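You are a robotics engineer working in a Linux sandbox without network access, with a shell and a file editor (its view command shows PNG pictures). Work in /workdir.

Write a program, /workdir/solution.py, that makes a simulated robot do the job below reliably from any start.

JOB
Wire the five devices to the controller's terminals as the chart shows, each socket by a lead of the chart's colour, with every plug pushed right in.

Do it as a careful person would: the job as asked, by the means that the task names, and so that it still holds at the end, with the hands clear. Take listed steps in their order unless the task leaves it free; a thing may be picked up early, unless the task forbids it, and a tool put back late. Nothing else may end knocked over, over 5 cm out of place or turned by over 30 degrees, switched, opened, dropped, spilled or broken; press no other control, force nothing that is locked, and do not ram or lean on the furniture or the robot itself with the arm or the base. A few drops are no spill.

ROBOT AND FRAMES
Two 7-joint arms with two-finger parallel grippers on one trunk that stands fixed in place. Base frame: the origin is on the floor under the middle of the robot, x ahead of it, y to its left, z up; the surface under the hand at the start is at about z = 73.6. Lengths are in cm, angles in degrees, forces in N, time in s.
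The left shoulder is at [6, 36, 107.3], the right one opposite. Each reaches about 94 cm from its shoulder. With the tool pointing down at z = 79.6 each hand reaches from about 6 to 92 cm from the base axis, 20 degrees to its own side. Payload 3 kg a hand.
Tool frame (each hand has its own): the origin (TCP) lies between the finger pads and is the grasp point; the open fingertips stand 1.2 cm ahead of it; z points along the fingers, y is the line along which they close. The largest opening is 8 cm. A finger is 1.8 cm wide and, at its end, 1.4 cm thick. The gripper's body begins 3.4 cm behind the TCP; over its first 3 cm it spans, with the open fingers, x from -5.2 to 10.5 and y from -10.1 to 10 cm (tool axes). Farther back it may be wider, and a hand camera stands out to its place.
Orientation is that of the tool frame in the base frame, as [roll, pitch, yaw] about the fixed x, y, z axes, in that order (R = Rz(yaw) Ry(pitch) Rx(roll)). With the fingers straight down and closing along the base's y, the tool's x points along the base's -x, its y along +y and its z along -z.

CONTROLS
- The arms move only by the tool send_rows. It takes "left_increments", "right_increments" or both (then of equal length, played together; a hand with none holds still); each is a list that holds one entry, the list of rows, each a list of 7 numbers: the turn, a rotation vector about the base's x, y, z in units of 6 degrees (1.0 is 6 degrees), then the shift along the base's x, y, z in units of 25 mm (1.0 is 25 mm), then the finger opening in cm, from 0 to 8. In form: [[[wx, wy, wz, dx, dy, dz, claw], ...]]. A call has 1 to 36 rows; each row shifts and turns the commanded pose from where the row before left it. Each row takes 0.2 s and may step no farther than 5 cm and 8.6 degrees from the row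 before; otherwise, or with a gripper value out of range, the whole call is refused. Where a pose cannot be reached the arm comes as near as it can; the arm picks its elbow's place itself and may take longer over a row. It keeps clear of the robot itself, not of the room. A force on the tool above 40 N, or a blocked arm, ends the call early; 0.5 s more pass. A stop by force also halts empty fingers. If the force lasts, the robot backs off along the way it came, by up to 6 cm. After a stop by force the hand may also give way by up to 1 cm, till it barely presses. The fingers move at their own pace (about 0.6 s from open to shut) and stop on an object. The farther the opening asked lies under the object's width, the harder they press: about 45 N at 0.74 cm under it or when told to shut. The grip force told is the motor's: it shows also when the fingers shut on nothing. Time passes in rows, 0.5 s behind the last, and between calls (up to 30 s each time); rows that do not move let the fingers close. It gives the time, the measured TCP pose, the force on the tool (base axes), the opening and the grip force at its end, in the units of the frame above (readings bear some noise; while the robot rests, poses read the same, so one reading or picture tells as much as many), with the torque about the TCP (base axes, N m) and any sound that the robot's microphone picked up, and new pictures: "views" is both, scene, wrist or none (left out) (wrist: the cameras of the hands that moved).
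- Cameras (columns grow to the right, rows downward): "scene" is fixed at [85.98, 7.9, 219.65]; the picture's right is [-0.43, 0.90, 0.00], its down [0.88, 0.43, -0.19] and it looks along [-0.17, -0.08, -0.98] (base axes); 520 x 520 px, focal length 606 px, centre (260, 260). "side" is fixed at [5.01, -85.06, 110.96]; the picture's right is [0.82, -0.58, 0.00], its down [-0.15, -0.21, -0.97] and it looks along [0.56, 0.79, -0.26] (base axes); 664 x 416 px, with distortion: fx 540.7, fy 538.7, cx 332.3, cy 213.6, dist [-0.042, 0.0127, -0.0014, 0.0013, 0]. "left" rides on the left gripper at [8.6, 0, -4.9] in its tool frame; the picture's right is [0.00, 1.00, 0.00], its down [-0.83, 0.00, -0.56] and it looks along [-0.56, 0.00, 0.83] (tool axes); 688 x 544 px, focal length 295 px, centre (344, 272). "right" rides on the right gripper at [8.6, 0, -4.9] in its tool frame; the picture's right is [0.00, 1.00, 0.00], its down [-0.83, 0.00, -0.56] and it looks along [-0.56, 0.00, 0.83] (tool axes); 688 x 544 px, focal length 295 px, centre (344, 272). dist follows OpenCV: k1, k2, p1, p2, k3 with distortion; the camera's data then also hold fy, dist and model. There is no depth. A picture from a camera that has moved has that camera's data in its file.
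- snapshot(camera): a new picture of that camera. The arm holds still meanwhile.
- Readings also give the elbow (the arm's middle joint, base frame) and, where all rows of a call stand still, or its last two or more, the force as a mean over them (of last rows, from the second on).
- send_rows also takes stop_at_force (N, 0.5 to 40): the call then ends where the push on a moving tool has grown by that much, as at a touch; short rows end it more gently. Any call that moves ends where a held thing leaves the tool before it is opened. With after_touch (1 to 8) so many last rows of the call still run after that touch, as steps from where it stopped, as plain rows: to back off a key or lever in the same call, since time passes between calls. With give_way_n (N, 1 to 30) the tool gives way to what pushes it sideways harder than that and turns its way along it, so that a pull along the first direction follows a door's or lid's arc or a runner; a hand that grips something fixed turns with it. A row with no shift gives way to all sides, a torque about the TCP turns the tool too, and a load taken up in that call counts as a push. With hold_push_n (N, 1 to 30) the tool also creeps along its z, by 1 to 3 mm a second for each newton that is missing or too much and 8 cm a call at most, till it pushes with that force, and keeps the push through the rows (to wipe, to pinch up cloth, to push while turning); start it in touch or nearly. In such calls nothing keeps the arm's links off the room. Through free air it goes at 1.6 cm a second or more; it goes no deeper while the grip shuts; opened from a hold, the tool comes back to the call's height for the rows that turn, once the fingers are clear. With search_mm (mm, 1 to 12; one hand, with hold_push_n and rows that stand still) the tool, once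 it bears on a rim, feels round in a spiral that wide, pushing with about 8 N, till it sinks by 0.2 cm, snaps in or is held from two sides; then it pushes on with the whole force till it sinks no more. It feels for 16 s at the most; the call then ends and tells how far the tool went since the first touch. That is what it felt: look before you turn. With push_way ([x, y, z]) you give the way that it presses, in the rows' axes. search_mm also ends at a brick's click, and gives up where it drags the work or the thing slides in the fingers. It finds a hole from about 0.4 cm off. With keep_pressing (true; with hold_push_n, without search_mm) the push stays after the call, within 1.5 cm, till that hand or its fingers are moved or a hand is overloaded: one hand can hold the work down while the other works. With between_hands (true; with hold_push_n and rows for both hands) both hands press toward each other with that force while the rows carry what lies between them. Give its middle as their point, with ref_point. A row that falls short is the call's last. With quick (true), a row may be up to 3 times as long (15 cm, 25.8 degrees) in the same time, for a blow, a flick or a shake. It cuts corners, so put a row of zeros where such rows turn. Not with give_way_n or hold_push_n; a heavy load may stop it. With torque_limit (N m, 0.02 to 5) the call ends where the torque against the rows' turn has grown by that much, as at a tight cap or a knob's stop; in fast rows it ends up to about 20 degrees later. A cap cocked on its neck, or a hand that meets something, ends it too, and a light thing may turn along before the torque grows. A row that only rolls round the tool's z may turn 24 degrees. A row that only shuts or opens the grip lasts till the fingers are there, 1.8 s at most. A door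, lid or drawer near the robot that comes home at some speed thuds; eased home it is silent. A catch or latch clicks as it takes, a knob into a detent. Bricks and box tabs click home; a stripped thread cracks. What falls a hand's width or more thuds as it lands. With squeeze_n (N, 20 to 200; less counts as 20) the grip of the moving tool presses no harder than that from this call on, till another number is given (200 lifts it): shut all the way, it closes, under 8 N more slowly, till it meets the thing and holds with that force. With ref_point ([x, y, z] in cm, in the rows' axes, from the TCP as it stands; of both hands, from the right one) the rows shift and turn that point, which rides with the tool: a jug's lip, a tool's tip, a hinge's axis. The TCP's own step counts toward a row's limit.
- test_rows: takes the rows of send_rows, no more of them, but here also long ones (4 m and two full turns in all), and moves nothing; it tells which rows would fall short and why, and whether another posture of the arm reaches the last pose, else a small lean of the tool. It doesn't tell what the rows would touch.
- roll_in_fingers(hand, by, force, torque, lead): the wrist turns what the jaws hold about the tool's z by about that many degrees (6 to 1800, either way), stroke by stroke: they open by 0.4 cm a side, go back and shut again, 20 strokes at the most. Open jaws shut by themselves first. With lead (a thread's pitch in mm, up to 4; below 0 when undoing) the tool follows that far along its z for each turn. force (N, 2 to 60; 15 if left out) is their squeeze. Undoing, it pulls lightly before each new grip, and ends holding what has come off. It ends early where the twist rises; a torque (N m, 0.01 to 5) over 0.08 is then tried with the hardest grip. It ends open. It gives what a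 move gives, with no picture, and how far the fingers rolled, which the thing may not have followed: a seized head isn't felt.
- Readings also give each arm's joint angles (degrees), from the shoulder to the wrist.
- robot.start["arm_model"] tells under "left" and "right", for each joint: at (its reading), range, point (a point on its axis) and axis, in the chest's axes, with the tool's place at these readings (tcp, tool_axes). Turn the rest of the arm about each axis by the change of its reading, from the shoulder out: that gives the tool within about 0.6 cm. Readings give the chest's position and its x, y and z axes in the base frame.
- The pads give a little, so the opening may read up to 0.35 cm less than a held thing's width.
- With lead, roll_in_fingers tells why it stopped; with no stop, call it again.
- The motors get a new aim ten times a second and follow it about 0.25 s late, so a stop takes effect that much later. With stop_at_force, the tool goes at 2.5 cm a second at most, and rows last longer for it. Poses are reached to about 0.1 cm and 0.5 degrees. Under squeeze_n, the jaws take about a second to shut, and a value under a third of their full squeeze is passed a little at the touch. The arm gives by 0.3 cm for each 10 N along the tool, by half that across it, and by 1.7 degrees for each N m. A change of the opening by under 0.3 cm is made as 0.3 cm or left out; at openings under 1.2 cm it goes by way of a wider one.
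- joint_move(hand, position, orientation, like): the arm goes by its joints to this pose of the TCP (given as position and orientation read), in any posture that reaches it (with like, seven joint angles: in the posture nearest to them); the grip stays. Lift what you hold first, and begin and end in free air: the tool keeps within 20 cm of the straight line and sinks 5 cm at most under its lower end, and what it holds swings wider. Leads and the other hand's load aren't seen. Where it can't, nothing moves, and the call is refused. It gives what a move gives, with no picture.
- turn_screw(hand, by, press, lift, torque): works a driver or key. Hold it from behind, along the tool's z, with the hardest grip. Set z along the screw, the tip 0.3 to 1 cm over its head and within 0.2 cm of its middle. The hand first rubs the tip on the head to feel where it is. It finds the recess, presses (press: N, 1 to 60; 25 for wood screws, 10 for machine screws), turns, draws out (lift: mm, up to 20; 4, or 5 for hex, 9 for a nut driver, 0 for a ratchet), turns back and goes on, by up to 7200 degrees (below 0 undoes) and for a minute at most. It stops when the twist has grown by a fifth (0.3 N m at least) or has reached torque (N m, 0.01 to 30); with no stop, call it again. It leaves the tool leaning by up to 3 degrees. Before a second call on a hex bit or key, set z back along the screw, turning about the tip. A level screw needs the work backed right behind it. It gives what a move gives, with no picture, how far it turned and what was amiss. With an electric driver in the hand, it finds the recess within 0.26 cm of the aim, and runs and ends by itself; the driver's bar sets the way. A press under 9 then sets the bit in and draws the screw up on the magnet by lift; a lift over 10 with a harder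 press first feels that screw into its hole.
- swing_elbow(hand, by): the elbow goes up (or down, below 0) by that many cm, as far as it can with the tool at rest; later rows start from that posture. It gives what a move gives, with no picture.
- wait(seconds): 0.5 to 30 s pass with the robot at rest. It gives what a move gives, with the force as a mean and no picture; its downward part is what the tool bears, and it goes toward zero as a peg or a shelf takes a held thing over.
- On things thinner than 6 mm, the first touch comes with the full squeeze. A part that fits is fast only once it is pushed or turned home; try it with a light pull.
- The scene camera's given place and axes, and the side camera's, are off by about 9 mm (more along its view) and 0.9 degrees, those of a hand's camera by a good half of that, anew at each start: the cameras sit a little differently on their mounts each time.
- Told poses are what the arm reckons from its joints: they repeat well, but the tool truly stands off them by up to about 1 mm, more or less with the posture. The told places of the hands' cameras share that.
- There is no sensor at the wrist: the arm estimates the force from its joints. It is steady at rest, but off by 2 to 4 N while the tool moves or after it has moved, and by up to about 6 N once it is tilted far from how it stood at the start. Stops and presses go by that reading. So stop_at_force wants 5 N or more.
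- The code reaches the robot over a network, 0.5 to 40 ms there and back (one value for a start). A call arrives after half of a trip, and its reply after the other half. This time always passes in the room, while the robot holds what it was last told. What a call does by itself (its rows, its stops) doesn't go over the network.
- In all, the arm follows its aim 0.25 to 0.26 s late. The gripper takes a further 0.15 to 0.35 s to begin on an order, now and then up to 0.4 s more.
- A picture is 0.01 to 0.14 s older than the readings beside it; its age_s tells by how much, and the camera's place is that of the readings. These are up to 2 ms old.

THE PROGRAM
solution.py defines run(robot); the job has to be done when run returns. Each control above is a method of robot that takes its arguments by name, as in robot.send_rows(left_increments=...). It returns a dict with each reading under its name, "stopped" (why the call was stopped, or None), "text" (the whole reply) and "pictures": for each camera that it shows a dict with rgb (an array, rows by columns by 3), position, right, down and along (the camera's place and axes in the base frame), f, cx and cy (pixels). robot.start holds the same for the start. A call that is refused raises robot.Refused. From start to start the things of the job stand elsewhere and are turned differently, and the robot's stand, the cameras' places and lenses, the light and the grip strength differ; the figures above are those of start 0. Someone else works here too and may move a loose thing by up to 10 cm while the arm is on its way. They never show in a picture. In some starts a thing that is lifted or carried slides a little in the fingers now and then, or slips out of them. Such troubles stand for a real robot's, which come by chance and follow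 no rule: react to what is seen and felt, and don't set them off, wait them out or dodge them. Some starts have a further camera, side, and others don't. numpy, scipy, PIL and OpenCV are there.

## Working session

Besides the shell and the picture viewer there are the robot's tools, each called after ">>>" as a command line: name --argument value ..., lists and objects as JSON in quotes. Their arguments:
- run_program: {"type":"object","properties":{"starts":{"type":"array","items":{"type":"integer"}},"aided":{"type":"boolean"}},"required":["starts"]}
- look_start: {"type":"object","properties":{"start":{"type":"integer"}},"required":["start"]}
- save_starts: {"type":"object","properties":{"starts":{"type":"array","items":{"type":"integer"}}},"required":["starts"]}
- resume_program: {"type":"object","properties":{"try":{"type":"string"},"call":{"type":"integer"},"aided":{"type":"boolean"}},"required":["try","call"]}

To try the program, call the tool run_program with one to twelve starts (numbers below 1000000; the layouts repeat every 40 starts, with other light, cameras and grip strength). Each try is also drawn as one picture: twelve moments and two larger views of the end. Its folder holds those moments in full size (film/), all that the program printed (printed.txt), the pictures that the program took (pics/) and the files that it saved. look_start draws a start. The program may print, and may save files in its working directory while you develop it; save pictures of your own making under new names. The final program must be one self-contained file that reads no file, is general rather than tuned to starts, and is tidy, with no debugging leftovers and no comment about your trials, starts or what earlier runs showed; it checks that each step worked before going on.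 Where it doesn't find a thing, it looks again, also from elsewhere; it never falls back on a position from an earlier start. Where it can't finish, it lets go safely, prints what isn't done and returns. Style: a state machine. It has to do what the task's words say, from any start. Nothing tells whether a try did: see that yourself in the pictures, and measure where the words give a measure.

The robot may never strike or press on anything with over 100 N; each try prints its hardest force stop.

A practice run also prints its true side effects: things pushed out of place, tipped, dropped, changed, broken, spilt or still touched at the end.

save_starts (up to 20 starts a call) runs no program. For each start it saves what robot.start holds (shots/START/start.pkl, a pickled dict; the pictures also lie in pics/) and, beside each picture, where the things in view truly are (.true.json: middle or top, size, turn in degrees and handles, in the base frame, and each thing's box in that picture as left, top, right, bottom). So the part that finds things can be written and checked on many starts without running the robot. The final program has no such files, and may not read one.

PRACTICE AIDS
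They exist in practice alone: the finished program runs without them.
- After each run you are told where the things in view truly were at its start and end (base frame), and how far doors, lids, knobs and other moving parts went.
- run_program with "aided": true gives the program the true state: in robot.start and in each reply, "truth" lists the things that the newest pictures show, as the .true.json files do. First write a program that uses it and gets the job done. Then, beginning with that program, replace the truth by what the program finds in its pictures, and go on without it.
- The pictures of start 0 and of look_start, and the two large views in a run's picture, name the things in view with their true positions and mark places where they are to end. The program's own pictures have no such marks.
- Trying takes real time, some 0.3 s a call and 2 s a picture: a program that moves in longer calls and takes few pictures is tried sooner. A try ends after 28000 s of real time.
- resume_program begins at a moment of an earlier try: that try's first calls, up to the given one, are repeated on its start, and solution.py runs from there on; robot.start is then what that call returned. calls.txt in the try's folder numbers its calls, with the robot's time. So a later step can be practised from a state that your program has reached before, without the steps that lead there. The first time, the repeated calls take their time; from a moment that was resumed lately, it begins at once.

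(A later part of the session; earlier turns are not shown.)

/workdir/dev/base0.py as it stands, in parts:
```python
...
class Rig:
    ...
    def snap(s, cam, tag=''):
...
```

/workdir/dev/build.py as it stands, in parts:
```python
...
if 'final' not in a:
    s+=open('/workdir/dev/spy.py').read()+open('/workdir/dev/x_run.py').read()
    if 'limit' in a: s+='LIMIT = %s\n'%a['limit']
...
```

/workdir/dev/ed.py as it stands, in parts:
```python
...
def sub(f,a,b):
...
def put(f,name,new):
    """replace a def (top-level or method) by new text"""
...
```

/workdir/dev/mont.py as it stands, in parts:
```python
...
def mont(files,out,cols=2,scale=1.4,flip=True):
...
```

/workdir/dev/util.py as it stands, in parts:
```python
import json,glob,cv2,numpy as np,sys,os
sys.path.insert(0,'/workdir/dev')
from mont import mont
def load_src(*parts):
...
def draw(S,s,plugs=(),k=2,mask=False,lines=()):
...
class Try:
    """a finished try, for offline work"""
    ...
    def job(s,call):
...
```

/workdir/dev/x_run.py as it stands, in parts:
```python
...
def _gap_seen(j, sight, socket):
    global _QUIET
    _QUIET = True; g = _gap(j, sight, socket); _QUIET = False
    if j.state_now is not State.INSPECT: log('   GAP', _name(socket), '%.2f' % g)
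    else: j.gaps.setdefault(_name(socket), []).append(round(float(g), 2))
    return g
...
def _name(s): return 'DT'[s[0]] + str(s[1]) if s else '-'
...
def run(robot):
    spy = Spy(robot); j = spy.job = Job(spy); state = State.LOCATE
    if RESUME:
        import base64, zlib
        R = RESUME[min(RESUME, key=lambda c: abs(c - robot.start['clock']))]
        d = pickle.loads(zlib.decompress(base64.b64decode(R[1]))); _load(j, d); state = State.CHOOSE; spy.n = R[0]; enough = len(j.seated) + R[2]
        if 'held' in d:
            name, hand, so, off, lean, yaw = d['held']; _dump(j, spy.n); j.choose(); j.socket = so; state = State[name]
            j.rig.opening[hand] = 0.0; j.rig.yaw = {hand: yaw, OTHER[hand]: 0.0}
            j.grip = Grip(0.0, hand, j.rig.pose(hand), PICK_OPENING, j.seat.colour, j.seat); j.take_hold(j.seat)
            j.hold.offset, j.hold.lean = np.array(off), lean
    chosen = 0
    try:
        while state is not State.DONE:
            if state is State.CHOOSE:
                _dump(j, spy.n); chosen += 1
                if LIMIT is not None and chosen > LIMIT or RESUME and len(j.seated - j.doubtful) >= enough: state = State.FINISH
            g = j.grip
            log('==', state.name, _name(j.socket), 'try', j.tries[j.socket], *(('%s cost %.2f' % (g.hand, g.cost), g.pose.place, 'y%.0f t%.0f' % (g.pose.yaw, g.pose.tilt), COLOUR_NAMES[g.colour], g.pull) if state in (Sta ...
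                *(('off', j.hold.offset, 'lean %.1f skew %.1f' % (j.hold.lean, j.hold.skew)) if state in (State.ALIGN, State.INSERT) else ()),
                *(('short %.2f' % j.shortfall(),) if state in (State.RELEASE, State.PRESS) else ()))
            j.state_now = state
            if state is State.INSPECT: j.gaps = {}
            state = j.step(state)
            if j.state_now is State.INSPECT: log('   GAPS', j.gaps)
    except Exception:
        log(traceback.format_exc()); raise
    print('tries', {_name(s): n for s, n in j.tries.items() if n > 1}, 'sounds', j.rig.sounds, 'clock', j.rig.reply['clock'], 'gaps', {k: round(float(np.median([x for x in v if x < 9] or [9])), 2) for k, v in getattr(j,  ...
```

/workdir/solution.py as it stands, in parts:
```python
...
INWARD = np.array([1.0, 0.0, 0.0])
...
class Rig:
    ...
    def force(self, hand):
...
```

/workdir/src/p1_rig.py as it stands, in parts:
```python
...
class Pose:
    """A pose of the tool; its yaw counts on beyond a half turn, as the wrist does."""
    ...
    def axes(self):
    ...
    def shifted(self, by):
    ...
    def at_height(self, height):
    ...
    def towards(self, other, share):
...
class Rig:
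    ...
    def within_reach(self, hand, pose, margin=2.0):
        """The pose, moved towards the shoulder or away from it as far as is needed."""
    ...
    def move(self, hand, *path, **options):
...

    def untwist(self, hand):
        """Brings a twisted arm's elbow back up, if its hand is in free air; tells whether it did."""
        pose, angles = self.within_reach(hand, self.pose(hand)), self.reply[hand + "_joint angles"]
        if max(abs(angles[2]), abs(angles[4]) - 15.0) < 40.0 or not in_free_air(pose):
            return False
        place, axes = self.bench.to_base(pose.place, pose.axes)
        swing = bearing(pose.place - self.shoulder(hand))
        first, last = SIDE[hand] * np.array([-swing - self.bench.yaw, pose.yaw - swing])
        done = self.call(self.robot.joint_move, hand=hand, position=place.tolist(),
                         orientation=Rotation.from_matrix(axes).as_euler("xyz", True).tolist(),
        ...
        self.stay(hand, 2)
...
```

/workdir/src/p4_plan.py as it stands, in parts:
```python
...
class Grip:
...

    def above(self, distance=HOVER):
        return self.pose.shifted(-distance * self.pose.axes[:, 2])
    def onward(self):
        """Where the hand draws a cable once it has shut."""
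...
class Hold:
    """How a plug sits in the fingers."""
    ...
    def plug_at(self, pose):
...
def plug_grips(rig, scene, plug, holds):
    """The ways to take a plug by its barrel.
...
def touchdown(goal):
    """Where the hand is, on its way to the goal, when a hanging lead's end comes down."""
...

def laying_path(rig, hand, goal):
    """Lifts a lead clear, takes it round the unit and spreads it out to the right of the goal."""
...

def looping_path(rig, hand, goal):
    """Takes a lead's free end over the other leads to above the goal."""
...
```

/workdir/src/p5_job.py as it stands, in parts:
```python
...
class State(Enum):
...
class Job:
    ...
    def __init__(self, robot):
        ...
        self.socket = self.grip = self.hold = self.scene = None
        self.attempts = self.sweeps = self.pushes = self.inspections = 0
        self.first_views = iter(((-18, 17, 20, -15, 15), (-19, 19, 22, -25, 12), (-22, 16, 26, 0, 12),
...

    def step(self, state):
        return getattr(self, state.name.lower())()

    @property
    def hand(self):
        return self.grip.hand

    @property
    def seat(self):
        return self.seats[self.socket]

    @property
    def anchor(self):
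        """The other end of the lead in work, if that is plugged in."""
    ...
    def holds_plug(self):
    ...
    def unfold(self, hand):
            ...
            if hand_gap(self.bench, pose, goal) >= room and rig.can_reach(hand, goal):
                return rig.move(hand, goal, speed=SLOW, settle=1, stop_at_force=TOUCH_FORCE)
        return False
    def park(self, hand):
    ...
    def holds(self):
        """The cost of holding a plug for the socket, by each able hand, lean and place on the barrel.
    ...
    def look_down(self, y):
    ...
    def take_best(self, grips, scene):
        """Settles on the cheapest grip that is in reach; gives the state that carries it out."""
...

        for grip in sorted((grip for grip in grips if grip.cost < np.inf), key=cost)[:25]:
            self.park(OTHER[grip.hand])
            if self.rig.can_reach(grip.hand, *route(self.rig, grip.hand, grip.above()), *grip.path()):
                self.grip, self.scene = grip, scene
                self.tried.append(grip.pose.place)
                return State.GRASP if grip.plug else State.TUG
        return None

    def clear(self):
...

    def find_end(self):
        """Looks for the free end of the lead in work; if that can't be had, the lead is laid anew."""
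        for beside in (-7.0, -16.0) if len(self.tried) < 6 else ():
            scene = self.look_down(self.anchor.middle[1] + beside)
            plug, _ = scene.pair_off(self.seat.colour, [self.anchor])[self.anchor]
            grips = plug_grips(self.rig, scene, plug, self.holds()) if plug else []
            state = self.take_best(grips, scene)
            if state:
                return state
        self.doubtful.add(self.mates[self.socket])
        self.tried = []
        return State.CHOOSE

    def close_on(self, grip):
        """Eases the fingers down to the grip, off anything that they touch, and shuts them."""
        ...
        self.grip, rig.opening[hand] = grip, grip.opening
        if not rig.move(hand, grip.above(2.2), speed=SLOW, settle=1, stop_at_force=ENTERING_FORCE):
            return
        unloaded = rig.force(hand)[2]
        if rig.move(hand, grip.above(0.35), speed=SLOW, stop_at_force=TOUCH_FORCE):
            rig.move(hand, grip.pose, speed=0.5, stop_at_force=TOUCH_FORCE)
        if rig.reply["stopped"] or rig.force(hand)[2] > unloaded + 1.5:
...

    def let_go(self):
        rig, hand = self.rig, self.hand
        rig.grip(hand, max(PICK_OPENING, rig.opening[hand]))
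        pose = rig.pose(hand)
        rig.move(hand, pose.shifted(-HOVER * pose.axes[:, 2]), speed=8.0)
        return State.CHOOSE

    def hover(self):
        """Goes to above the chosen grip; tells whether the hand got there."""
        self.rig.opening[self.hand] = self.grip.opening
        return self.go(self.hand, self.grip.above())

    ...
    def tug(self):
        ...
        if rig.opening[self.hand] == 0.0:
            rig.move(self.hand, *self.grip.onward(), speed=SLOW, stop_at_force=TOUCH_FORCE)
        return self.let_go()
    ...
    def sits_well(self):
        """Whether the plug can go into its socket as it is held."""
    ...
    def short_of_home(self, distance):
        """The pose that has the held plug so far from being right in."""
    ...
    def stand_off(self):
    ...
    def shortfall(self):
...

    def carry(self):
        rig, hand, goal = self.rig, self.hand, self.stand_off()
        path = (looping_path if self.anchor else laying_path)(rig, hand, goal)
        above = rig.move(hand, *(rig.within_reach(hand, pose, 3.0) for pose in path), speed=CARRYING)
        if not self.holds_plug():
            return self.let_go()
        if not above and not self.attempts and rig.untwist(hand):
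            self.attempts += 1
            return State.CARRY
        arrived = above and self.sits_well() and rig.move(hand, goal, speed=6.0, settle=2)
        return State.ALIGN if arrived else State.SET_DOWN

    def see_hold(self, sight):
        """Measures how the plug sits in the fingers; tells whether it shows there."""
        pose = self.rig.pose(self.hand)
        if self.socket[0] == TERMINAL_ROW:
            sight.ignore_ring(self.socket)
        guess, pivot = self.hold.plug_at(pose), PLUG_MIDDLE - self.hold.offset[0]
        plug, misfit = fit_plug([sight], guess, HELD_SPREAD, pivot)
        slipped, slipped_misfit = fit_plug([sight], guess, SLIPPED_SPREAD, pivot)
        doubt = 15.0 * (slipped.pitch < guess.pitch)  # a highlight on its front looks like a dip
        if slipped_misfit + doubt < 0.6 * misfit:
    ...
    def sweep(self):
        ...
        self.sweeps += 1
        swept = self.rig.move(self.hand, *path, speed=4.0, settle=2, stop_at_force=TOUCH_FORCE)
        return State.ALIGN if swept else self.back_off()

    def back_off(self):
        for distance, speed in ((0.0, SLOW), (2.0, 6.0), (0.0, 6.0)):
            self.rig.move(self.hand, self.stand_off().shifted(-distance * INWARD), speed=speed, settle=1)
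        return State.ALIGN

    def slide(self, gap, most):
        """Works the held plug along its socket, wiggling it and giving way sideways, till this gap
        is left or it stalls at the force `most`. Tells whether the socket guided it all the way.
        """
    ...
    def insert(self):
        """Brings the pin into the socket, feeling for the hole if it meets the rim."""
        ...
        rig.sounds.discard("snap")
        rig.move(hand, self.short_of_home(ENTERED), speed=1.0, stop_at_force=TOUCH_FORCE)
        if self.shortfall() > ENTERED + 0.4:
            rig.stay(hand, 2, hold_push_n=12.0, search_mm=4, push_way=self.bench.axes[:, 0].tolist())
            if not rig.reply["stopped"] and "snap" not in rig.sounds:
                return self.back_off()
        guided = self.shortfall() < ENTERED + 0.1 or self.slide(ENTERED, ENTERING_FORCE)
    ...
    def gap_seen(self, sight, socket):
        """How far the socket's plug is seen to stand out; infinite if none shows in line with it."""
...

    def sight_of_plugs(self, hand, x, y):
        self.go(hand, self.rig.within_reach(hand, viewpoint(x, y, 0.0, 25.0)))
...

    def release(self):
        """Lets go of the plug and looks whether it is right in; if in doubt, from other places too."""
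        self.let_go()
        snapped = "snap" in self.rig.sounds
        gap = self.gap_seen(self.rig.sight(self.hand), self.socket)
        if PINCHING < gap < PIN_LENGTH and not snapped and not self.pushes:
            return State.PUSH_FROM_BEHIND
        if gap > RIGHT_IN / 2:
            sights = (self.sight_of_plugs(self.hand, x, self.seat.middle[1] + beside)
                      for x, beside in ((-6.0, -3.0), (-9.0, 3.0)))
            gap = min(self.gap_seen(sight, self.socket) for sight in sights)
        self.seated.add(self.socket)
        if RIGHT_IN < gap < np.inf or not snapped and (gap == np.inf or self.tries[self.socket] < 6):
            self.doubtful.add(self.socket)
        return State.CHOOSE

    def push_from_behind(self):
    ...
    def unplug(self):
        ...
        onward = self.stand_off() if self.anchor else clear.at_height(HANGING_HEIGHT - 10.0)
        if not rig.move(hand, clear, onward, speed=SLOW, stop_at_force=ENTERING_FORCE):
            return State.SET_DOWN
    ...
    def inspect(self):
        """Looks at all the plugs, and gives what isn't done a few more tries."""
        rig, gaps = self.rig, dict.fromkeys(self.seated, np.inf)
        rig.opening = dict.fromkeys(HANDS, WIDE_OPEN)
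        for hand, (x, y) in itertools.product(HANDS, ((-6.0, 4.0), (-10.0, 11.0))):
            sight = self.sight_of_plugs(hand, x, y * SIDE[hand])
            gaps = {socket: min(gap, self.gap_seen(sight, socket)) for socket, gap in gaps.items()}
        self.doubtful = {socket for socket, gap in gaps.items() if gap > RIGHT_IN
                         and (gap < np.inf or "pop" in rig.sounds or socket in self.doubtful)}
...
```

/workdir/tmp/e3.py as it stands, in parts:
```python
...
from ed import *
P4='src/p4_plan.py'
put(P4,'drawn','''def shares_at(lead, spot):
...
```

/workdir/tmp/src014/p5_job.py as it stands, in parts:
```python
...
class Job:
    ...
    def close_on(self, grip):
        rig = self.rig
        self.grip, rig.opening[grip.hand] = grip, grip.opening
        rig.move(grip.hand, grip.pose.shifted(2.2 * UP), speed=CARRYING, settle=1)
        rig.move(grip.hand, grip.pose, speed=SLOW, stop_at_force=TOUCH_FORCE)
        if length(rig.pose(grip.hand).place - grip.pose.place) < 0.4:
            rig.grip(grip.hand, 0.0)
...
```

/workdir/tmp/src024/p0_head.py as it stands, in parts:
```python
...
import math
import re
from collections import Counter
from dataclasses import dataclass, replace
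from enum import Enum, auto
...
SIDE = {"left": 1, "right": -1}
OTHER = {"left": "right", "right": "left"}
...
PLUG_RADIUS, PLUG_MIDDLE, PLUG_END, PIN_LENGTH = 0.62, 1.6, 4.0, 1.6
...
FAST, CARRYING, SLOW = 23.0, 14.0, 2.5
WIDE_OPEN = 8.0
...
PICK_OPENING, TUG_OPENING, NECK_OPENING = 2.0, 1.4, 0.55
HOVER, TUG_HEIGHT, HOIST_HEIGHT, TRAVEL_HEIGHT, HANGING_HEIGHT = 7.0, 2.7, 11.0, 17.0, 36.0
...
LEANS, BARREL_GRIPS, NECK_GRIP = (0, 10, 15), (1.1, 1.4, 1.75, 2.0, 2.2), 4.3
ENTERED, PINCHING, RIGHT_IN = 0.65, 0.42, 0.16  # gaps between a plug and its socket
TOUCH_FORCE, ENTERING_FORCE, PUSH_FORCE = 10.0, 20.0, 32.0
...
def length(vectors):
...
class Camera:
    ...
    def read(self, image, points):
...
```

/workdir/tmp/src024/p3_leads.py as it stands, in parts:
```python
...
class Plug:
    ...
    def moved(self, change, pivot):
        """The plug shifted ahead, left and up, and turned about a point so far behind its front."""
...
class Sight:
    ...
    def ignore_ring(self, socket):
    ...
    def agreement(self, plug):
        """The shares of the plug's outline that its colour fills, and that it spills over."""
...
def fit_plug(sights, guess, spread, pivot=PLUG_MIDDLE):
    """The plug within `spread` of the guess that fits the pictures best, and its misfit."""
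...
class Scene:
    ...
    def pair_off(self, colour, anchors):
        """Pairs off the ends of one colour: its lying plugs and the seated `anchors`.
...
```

```bash
cd /workdir && python3 - <<'E'
import sys; sys.path.insert(0,'dev')
from ed import sub, put
J='src/p5_job.py'
sub(J,'''        for grip in sorted((grip for grip in grips if grip.cost < np.inf), key=cost)[:25]:
            self.park(OTHER[grip.hand])
''','''        failed = []
        for grip in sorted((grip for grip in grips if grip.cost < np.inf), key=cost):
            if len(failed) > 40 or sum(map(grip.resembles, failed)) > 3:
                continue
            self.park(OTHER[grip.hand])
''')
sub(J,'''                return State.GRASP if grip.plug else State.TUG
''','''                return State.GRASP if grip.plug else State.TUG
            failed.append(grip)
''')
sub('src/p4_plan.py','''    def above(self, distance=HOVER):''','''    def resembles(self, other):
        turn = math.hypot(self.pose.yaw - other.pose.yaw, 3.0 * (self.pose.tilt - other.pose.tilt))
        return self.hand == other.hand and length(self.pose.place - other.pose.place) < 2.0 and turn < 25.0

    def above(self, distance=HOVER):''')
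put(J,'let_go','''    def let_go(self):
        """Opens the fingers and lifts them; if a cable catches them, they go up another way."""
        rig, hand = self.rig, self.hand
        rig.grip(hand, max(PICK_OPENING, rig.opening[hand]))
        pose = rig.pose(hand)
        for aside in ((0, 0, 0), (-5, 0, -2), (-5, 4, 0), (-5, -4, 0)):
            rig.feel(hand, pose.shifted(aside - HOVER * pose.axes[:, 2]))
            if not rig.reply["stopped"]:
                break
        return State.CHOOSE
''')
sub('src/p1_rig.py','''    def untwist(self, hand):''','''    def feel(self, hand, *path, speed=SLOW, force=TOUCH_FORCE, **options):
        """Moves slowly and stops at a touch."""
        return self.move(hand, *path, speed=speed, stop_at_force=force, **options)

    def untwist(self, hand):''')
put(J,'carry','''    def carry(self):
        """Lifts the plug, feeling whether its lead is caught, and brings it before its socket."""
        rig, hand, goal = self.rig, self.hand, self.stand_off()
        start = rig.pose(hand)
        if self.anchor:
            path = looping_path(start, goal)
        else:
            path = laying_path(start, goal, wide=self.tries[self.mates[self.socket]] % 3 == 2)
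        lifted, *path = (rig.within_reach(hand, pose, 3.0) for pose in path)
        if not rig.feel(hand, start.towards(lifted, 0.75)) and rig.reply["stopped"]:
            rig.feel(hand, start.at_height(2.0))
            return self.let_go()
        above = rig.move(hand, lifted, *path, speed=CARRYING)
        if not self.holds_plug():
            return self.let_go()
        if not above and not self.attempts and rig.untwist(hand):
            self.attempts += 1
            return State.CARRY
        arrived = above and self.sits_well() and rig.move(hand, goal, speed=6.0, settle=2)
        return State.ALIGN if arrived else State.SET_DOWN
''')
put('src/p4_plan.py','laying_path','''def laying_path(start, goal, wide):
    """Lifts a lead clear, takes it round the unit and spreads it out to the right of the goal.

    The `wide` way draws a lead that is apt to curl up along the bench.
    """
    (x, y, _), aim = start.place, goal.place[1]
    hanging = [start, Pose([-10.0, aim - 17.0, 0.0], 30.0)]
    if x > -8.0 and abs(y) > 20.0:
        hanging.insert(1, Pose([-14.0, math.copysign(max(26.0, abs(y)), y), 0.0], 0.7 * start.yaw))
    down = Pose([-13.0, aim - 15.0, 15.0], 45.0) if wide else touchdown(goal.place)
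    return [*(pose.at_height(HANGING_HEIGHT) for pose in hanging), down, goal.at_height(15.0)]
''')
put('src/p4_plan.py','looping_path','''def looping_path(start, goal):
    """Takes a lead's free end over the other leads to above the goal."""
    return [start.at_height(14.0), goal.at_height(14.5)]
''')
put(J,'find_end','''    def find_end(self):
        """Looks for the free end of the lead in work; if that lies badly, the lead is laid anew."""
        limit = 2.5 if self.tries[self.socket] <= 2 else np.inf
        for beside in (-7.0, -16.0) if len(self.tried) < 4 else ():
            scene = self.look_down(self.anchor.middle[1] + beside)
            plug, _ = scene.pair_off(self.seat.colour, [self.anchor])[self.anchor]
            grips = plug_grips(self.rig, scene, plug, self.holds()) if plug else []
            state = self.take_best([grip for grip in grips if grip.cost < limit], scene)
            if state:
                return state
        self.doubtful.add(self.mates[self.socket])
        self.tried = []
        return State.CHOOSE
''')
sub(J,'''    def sight_of_plugs(self, hand, x, y):''','''    def gaps_seen(self, sights):
        """How far each seated plug stands out beyond the others, by most of the sights that show it."""
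        seen = {socket: [] for socket in self.seated}
        for sight in sights:
            gaps = {socket: self.gap_seen(sight, socket) for socket in seen}
            gaps = {socket: gap for socket, gap in gaps.items() if gap < np.inf}
            usual = statistics.median([0.03, 0.03, *gaps.values()])
            for socket, gap in gaps.items():
                seen[socket].append(gap - usual)
        return {socket: statistics.median_low(gaps or [np.inf]) for socket, gaps in seen.items()}

    def sight_of_plugs(self, hand, x, y):''')
put(J,'release','''    def release(self):
        """Lets go of the plug and looks whether it is right in; if in doubt, from other places too."""
        self.let_go()
        snapped = "snap" in self.rig.sounds
        gap = self.gap_seen(self.rig.sight(self.hand), self.socket)
        if PINCHING < gap < PIN_LENGTH and not snapped and not self.pushes:
            return State.PUSH_FROM_BEHIND
        self.seated.add(self.socket)
        if gap > 0.75 * RIGHT_IN:
            sights = (self.sight_of_plugs(self.hand, x, self.seat.middle[1] + beside)
                      for x, beside in ((-6.0, -3.0), (-9.0, 3.0)))
            gap = self.gaps_seen(sights)[self.socket]
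        if RIGHT_IN < gap < np.inf or not snapped and (gap == np.inf or self.tries[self.socket] < 8):
            self.doubtful.add(self.socket)
        return State.CHOOSE
''')
sub(J,'''        rig, gaps = self.rig, dict.fromkeys(self.seated, np.inf)
        rig.opening = dict.fromkeys(HANDS, WIDE_OPEN)
        for hand, (x, y) in itertools.product(HANDS, ((-6.0, 4.0), (-10.0, 11.0))):
            sight = self.sight_of_plugs(hand, x, y * SIDE[hand])
            gaps = {socket: min(gap, self.gap_seen(sight, socket)) for socket, gap in gaps.items()}
''','''        rig = self.rig
        rig.opening = dict.fromkeys(HANDS, WIDE_OPEN)
        gaps = self.gaps_seen(self.sight_of_plugs(hand, x, y * SIDE[hand])
                              for hand in HANDS for x, y in ((-6.0, 4.0), (-10.0, 11.0)))
''')
sub('src/p0_head.py','0.65, 0.42, 0.16','0.65, 0.42, 0.12')
sub('src/p0_head.py','import re\n','import re\nimport statistics\n')
sub(J,'''        rig.move(hand, *(rig.within_reach(hand, pose, 3.0) for pose in path), speed=CARRYING)
        rig.move(hand, rig.pose(hand).at_height(2.4), speed=SLOW, stop_at_force=TOUCH_FORCE)''','''        rig.feel(hand, *(rig.within_reach(hand, pose, 3.0) for pose in path))
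        rig.feel(hand, rig.pose(hand).at_height(2.4))''')
sub(J,'rig.move(hand, grip.above(2.2), speed=SLOW, settle=1, stop_at_force=ENTERING_FORCE)','rig.feel(hand, grip.above(2.2), force=ENTERING_FORCE, settle=1)')
sub(J,'rig.move(hand, grip.above(0.35), speed=SLOW, stop_at_force=TOUCH_FORCE)','rig.feel(hand, grip.above(0.35))')
sub(J,'rig.move(hand, grip.pose, speed=0.5, stop_at_force=TOUCH_FORCE)','rig.feel(hand, grip.pose, speed=0.5)')
sub(J,'rig.move(self.hand, *self.grip.onward(), speed=SLOW, stop_at_force=TOUCH_FORCE)','rig.feel(self.hand, *self.grip.onward())')
sub(J,'rig.move(hand, goal, speed=SLOW, settle=1, stop_at_force=TOUCH_FORCE)','rig.feel(hand, goal, settle=1)')
sub(J,'''        swept = self.rig.move(self.hand, *path, speed=4.0, settle=2, stop_at_force=TOUCH_FORCE)
        return State.ALIGN if swept else''','''        return State.ALIGN if self.rig.feel(self.hand, *path, settle=2) else''')
sub(J,'rig.move(hand, self.short_of_home(ENTERED), speed=1.0, stop_at_force=TOUCH_FORCE)','rig.feel(hand, self.short_of_home(ENTERED), speed=1.0)')
sub(J,'rig.move(hand, clear, onward, speed=SLOW, stop_at_force=ENTERING_FORCE)','rig.feel(hand, clear, onward, force=ENTERING_FORCE)')
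E
grep -n "stop_at_force" src/*.py | cut -c1-140; grep -h "== GRASP T" runs/024_*/log.txt runs/017_*/log.txt | awk '{print $8}' | sort -n | tail -22 | tr '\n' ' '; echo; grep -h -B1 "STOP asked" runs/024_*/log.txt | grep -c "== INSERT"; grep -h "STOP asked" runs/024_*/log.txt | wc -l;  grep -h "== INSERT" runs/024_*/log.txt | wc -l; python3 dev/l.py 24.20 796-802 | cut -c1-150; python3 dev/v.py 24.20 3 2 crop=214,0,474,300 796 803 811
```

```text
src/p1_rig.py:152:        return self.move(hand, *path, speed=speed, stop_at_force=force, **options)
0.99 1.04 1.04 1.04 1.11 1.13 1.21 1.24 1.26 1.31 1.31 1.33 1.41 1.42 1.60 2.02 2.09 3.07 3.71 3.89 4.39 5.55 
46
52
236
# 24.20
FIT blue [ 5.56 -30.44 0.8 ] y81.0 p-3.2 d [-0.15 0.1 0.19] dy-0.4 dp-3.1 [0.98 0.01 1. 0. ] c17
797 1446.8 r[ 5.51 -30.47 3.66] y81 t-3.1 F[-2 -1 2] w2.77
798 1448.2 r[ 5.57 -30.51 1.72] y81 t-3.6 F[ 0 -1 1] w2.77
799 1449.5 r[ 5.58 -30.5 1.39] y81 t-3.6 F[-2 0 2] w2.77
800 1450.8 r[ 5.58 -30.5 1.39] y81 t-3.6 F[-2 0 2] w1.11
== CARRY D9 try 2 right cost 0.52 [ 5.55 -30.56 1.38] y81 t-3 blue None
801 1459.1 r[ -5.03 -16.53 14.98] y0 t-0.2 F[-1 1 2] w1.11
802 1462.8 r[ -4.93 -16.4 3.7 ] y0 t-0.2 F[-1 -1 2] w1.11
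== ALIGN D9 try 2 off [-0.09 0. 0.59] lean -0.4 skew 0.0
```

View /workdir/tmp/m.png

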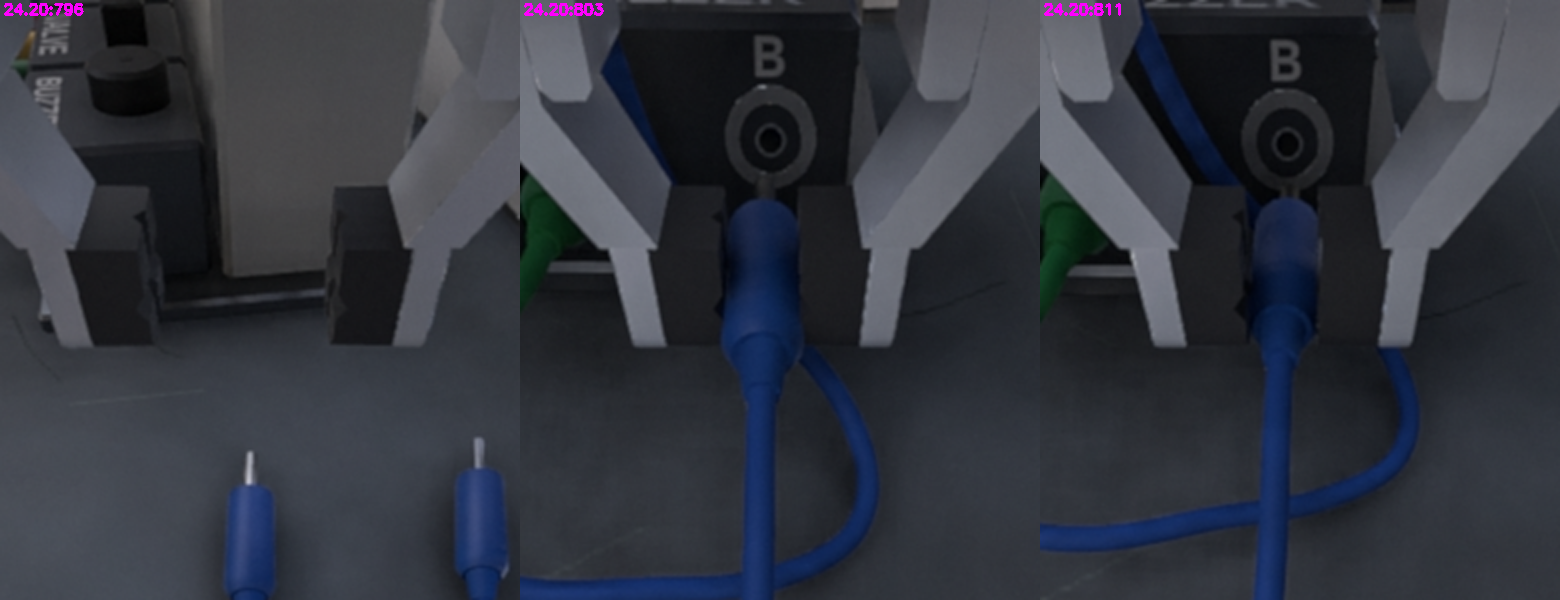

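```bash
cd /workdir && python3 - <<'E'
import re,glob
import numpy as np
R=[];A=[]
for d in sorted(glob.glob('runs/024_*')+glob.glob('runs/017_*')):
    log=open(d+'/log.txt').read(); name=d[6:].replace('_start','.')
    for m in re.finditer(r'\n *\d+ +\S+ +[lr]\[ *(\S+)[^\n]*\n== INSERT (\S+)[^\n]*\n *(\d+) +\S+ +[lr]\[ *(\S+)([^\n]*)\n([^\n]*)\n',log):
        short=1.85-(float(m[4])-float(m[1]))
        if 'first touch' in m[6]:
            w=re.search(r'first touch: \[([^\]]*)\]',m[6]); w=[float(x) for x in w[1].split(',')] if w else [0,0,0]
            R.append((round(short,2),'S' if 'STOP' in m[6] else 'N',w[0],w[2],name,m[2]))
    for m in re.finditer(r'== ALIGN (\S+)[^\n]*\n *(\d+) snap[^\n]*\n[^\n]*\[(\S+) +(\S+) *\] c(\d+)\n[^\n]* dp(\S+) \[(\S+) +(\S+) *\] c(\d+)',log):
        A.append((max(float(m[3]),float(m[7])),name,m[2],m[1],m[5],m[9],m[6]))
print(' '.join('%.2f%s'%r[:2] for r in sorted(R)))
from collections import Counter
print(Counter(r[4] for r in R)); print('dz',np.round([r[3] for r in R if r[0]>1.3],2).tolist())
print(len(A)); [print(a) for a in sorted(A)[:12]]
E
```

```text
1.17S 1.18S 1.19N 1.19S 1.22S 1.22S 1.24S 1.26S 1.27S 1.28S 1.28S 1.29S 1.29S 1.29S 1.30S 1.30S 1.30S 1.31S 1.32S 1.33S 1.33S 1.34S 1.34S 1.34S 1.34S 1.35S 1.35S 1.36S 1.36S 1.38S 1.39N 1.40S 1.40S 1.41S 1.41S 1.41S 1.41S 1.42S 1.42S 1.42S 1.42S 1.43S 1.44S 1.44S 1.44S 1.45S 1.45S 1.45S 1.46S 1.46S 1.47S 1.47S 1.47S 1.48S 1.48S 1.48S 1.48S 1.49S 1.49S 1.49S 1.49S 1.51S 1.51S 1.52S 1.52S 1.52S 1.52S 1.53S 1.56S 1.56S 1.56S 1.57S 1.57S 1.59S 1.62S 1.63S 1.66S 1.66S 1.70S 1.71S 1.72S 1.74S 1.75S 1.76S 1.77S 1.78S 1.78S 1.79S 1.82S 1.82S 1.83S 1.83S 1.84S 1.85S 1.85S 1.85S 1.86S 1.86S
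Counter({'24.9': 11, '17.1': 9, '17.7': 7, '24.20': 7, '17.4': 6, '17.13': 5, '17.20': 5, '24.0': 5, '24.12': 5, '17.10': 4, '17.5': 4, '17.6': 4, '24.10': 4, '24.16': 4, '17.3': 3, '24.17': 3, '17.2': 2, '17.23': 2, '24.14': 2, '24.15': 2, '24.2': 2, '17.8': 1, '24.23': 1})
dz [0.05, 0.07, 0.0, 0.03, -0.14, 0.1, 0.06, -0.13, -0.08, 0.0, 0.01, 0.1, 0.02, 0.09, 0.02, 0.17, -0.14, 0.02, 0.15, 0.03, -0.11, 0.03, 0.06, 0.03, 0.13, 0.06, 0.02, 0.03, 0.05, 0.06, 0.05, 0.05, 0.07, 0.01, 0.02, 0.02, 0.11, 0.09, 0.02, 0.09, 0.07, 0.14, 0.05, 0.11, 0.05, 0.04, 0.03, 0.1, 0.09, 0.06, 0.09, -0.07, 0.25, 0.09, 0.05, 0.08, 0.08, 0.04, -0.01, 0.4, 0.0, 0.05, 0.06, 0.03, 0.03, -0.18, 0.02, 0.17, 0.05, 0.1, 0.03, 0.32, 0.05, 0.08, 0.19, 0.11, 0.02, 0.04, 0.06, 0.1, 0.06]
488
(0.77, '24.15', '132', 'D1', '388', '67', '-17.5')
(0.79, '17.2', '389', 'D5', '834', '733', '-8.1')
(0.82, '17.8', '161', 'D2', '140', '139', '-1.0')
(0.82, '24.0', '195', 'D2', '178', '173', '-3.5')
(0.86, '17.20', '176', 'D2', '135', '125', '-3.2')
(0.86, '24.20', '811', 'D9', '90', '72', '-1.2')
(0.87, '24.0', '401', 'D5', '427', '417', '-1.8')
(0.87, '24.17', '612', 'D8', '107', '100', '-3.7')
(0.88, '24.0', '617', 'D8', '124', '123', '-0.9')
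(0.88, '24.14', '765', 'D8', '122', '112', '-2.9')
(0.88, '24.2', '147', 'D2', '126', '118', '-4.3')
(0.89, '17.8', '554', 'D8', '83', '82', '0.4')
```

```bash
cd /workdir && sed -n 14,24p src/p3_leads.py && python3 - <<'E'
import sys; sys.path.insert(0,'/workdir/dev')
from util import *
import re
np.set_printoptions(suppress=True,precision=2,linewidth=200)
S=load_src(); ims=[]
for r,c in (('24.20',811),('24.20',803),('24.15',132),('17.2',389),('24.0',195),('24.0',401),('17.8',161),('24.23',618)):
    T=Try(S,r); j=T.job(c); h=T.hand(c); m=re.search(r'== ALIGN ([DT])(\d) try \d+ off \[([^\]]*)\] lean (\S+)[^\n]*\n *%d snap'%c,T.log)
    so=('DT'.index(m[1]),int(m[2])); pose=j.rig.pose(h); H=S.Hold(pose,j.seats[so]); H.offset=np.array(m[3].split(),float); H.lean=float(m[4]); H.skew=0
    s=j.rig.sight(h)
    if so[0]: s.ignore_ring(so)
    g=H.plug_at(pose); pv=S.PLUG_MIDDLE-H.offset[0]; out=[]; P=[]
    for ahead,dp in ((0,0),(0.5,-20),(0,20)):
        p,cst=S.fit_plug([s],g.moved(np.array([ahead,0,0,0,dp,0]),pv),S.SLIPPED_SPREAD,pv); P.append((cst,p))
        out.append('dx%.2f dp%.0f c%.0f %s'%((p.middle-g.middle)[0],p.pitch-g.pitch,cst,np.array(s.agreement(p))))
    print(r,c,' | '.join(out))
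    ims.append(draw(S,s,[min(P,key=lambda x:x[0])[1]],2)[100:560,560:820])
mont(ims,'/workdir/tmp/m.png',8,0.8)
E
```

```text
    def point(self, behind):
        """The point on the axis that lies so many nominal cm behind the barrel's front."""
        along = self.scale * (PLUG_MIDDLE - np.asarray(behind))
        return self.middle + np.multiply.outer(along, heading(self.yaw, self.pitch))

    def moved(self, change, pivot):
        """The plug shifted ahead, left and up, and turned about a point so far behind its front."""
        yaw, pitch = self.yaw + change[3], self.pitch + change[4]
        arm = facing(yaw, pitch) @ (change[:3] + self.scale * (pivot - PLUG_MIDDLE) * INWARD)
        return replace(self, middle=self.point(pivot) + arm, yaw=yaw, pitch=pitch)

24.20 811 dx0.36 dp-1 c72 [0.86 0.01] | dx0.60 dp0 c68 [0.89 0.01] | dx0.27 dp1 c86 [0.83 0.01]
24.20 803 dx-0.15 dp4 c92 [0.97 0.05] | dx0.14 dp5 c87 [0.99 0.05] | dx-0.15 dp4 c94 [0.97 0.05]
24.15 132 dx-1.60 dp-18 c66 [0.78 0.  ] | dx-0.07 dp-23 c62 [0.69 0.  ] | dx-1.60 dp-17 c72 [0.78 0.  ]
17.2 389 dx-0.93 dp-8 c733 [0.79 0.64] | dx-0.77 dp-9 c675 [0.79 0.68] | dx-0.99 dp-9 c501 [0.78 0.65]
24.0 195 dx0.13 dp-4 c173 [0.82 0.06] | dx0.60 dp-1 c178 [0.82 0.07] | dx0.11 dp-2 c176 [0.82 0.03]
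24.0 401 dx0.11 dp-2 c417 [0.87 0.16] | dx0.38 dp-0 c396 [0.87 0.17] | dx0.11 dp-1 c422 [0.87 0.16]
17.8 161 dx0.08 dp-1 c139 [0.82 0.02] | dx0.13 dp-56 c327 [0.72 0.1 ] | dx0.07 dp-1 c141 [0.82 0.01]
24.23 618 dx-0.27 dp17 c40 [0.95 0.  ] | dx0.07 dp19 c46 [0.97 0.  ] | dx-0.26 dp17 c39 [0.95 0.  ]
```

View /workdir/tmp/m.png

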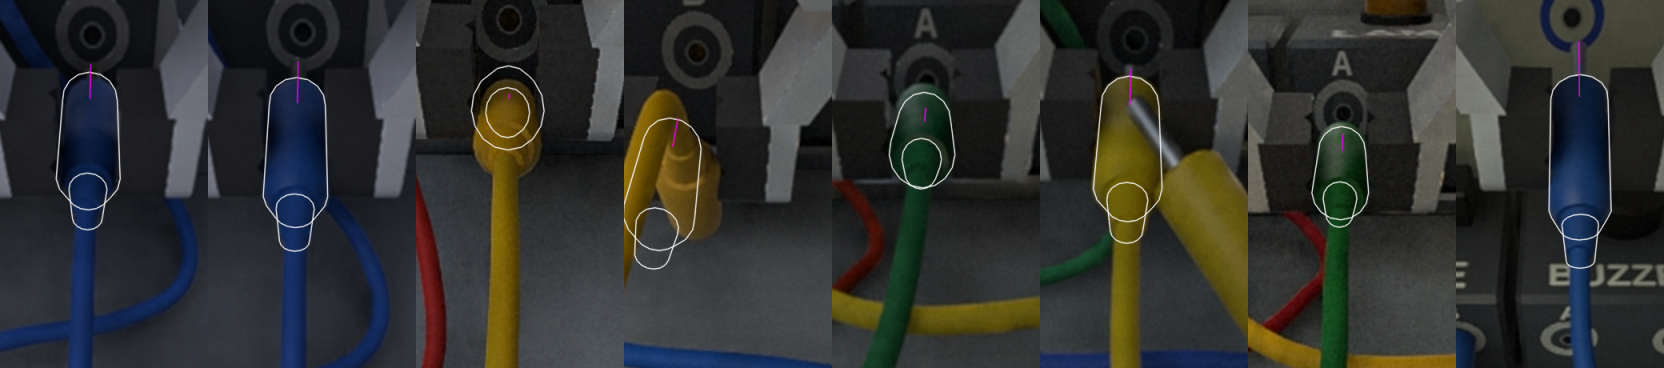

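```bash
cd /workdir && python3 - <<'E'
import sys; sys.path.insert(0,'dev')
from ed import sub, put
J='src/p5_job.py'
sub(J,'''            if not rig.reply["stopped"] and "snap" not in rig.sounds:
''','''            held_sideways = length(rig.force(hand)[1:]) > TOUCH_FORCE
            if not (rig.reply["stopped"] or held_sideways or "snap" in rig.sounds):
''')
put(J,'back_off','''    def back_off(self):
        if self.shortfall() < PIN_LENGTH - 0.3:
            self.slide(PIN_LENGTH, ENTERING_FORCE)
        for distance in (0.0, 2.0, 0.0):
            goal = self.stand_off().shifted(-distance * INWARD)
            self.rig.feel(self.hand, goal, force=ENTERING_FORCE, settle=1)
        return State.ALIGN
''')
put(J,'step','''    def step(self, state):
        """Carries out a state; if its pictures defy the measuring, the socket is begun anew."""
        try:
            return getattr(self, state.name.lower())()
        except (ArithmeticError, LookupError, ValueError, cv2.error):
            self.faults += 1
            if self.faults > 8:
                return State.DONE if state is State.FINISH else State.FINISH
            if self.grip and self.rig.opening[self.hand] == 0.0:
                return State.SET_DOWN
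            return State.CHOOSE if self.seats else State.LOCATE
''')
sub(J,'self.pushes = self.inspections = 0','self.pushes = self.inspections = self.faults = 0')
sub('dev/x_run.py','state = j.step(state)','state = getattr(j, state.name.lower())()')
sub('dev/x_run.py',"if j.state_now is not State.INSPECT: log('   GAP', _name(socket), '%.2f' % g)\n    else:","if j.state_now is not State.INSPECT: socket == j.socket and log('   GAP', _name(socket), '%.2f' % g)\n    else:")
E
python3 dev/build.py && python3 -m pyflakes solution.py 2>/dev/null | head
```

```text
(no output)
```

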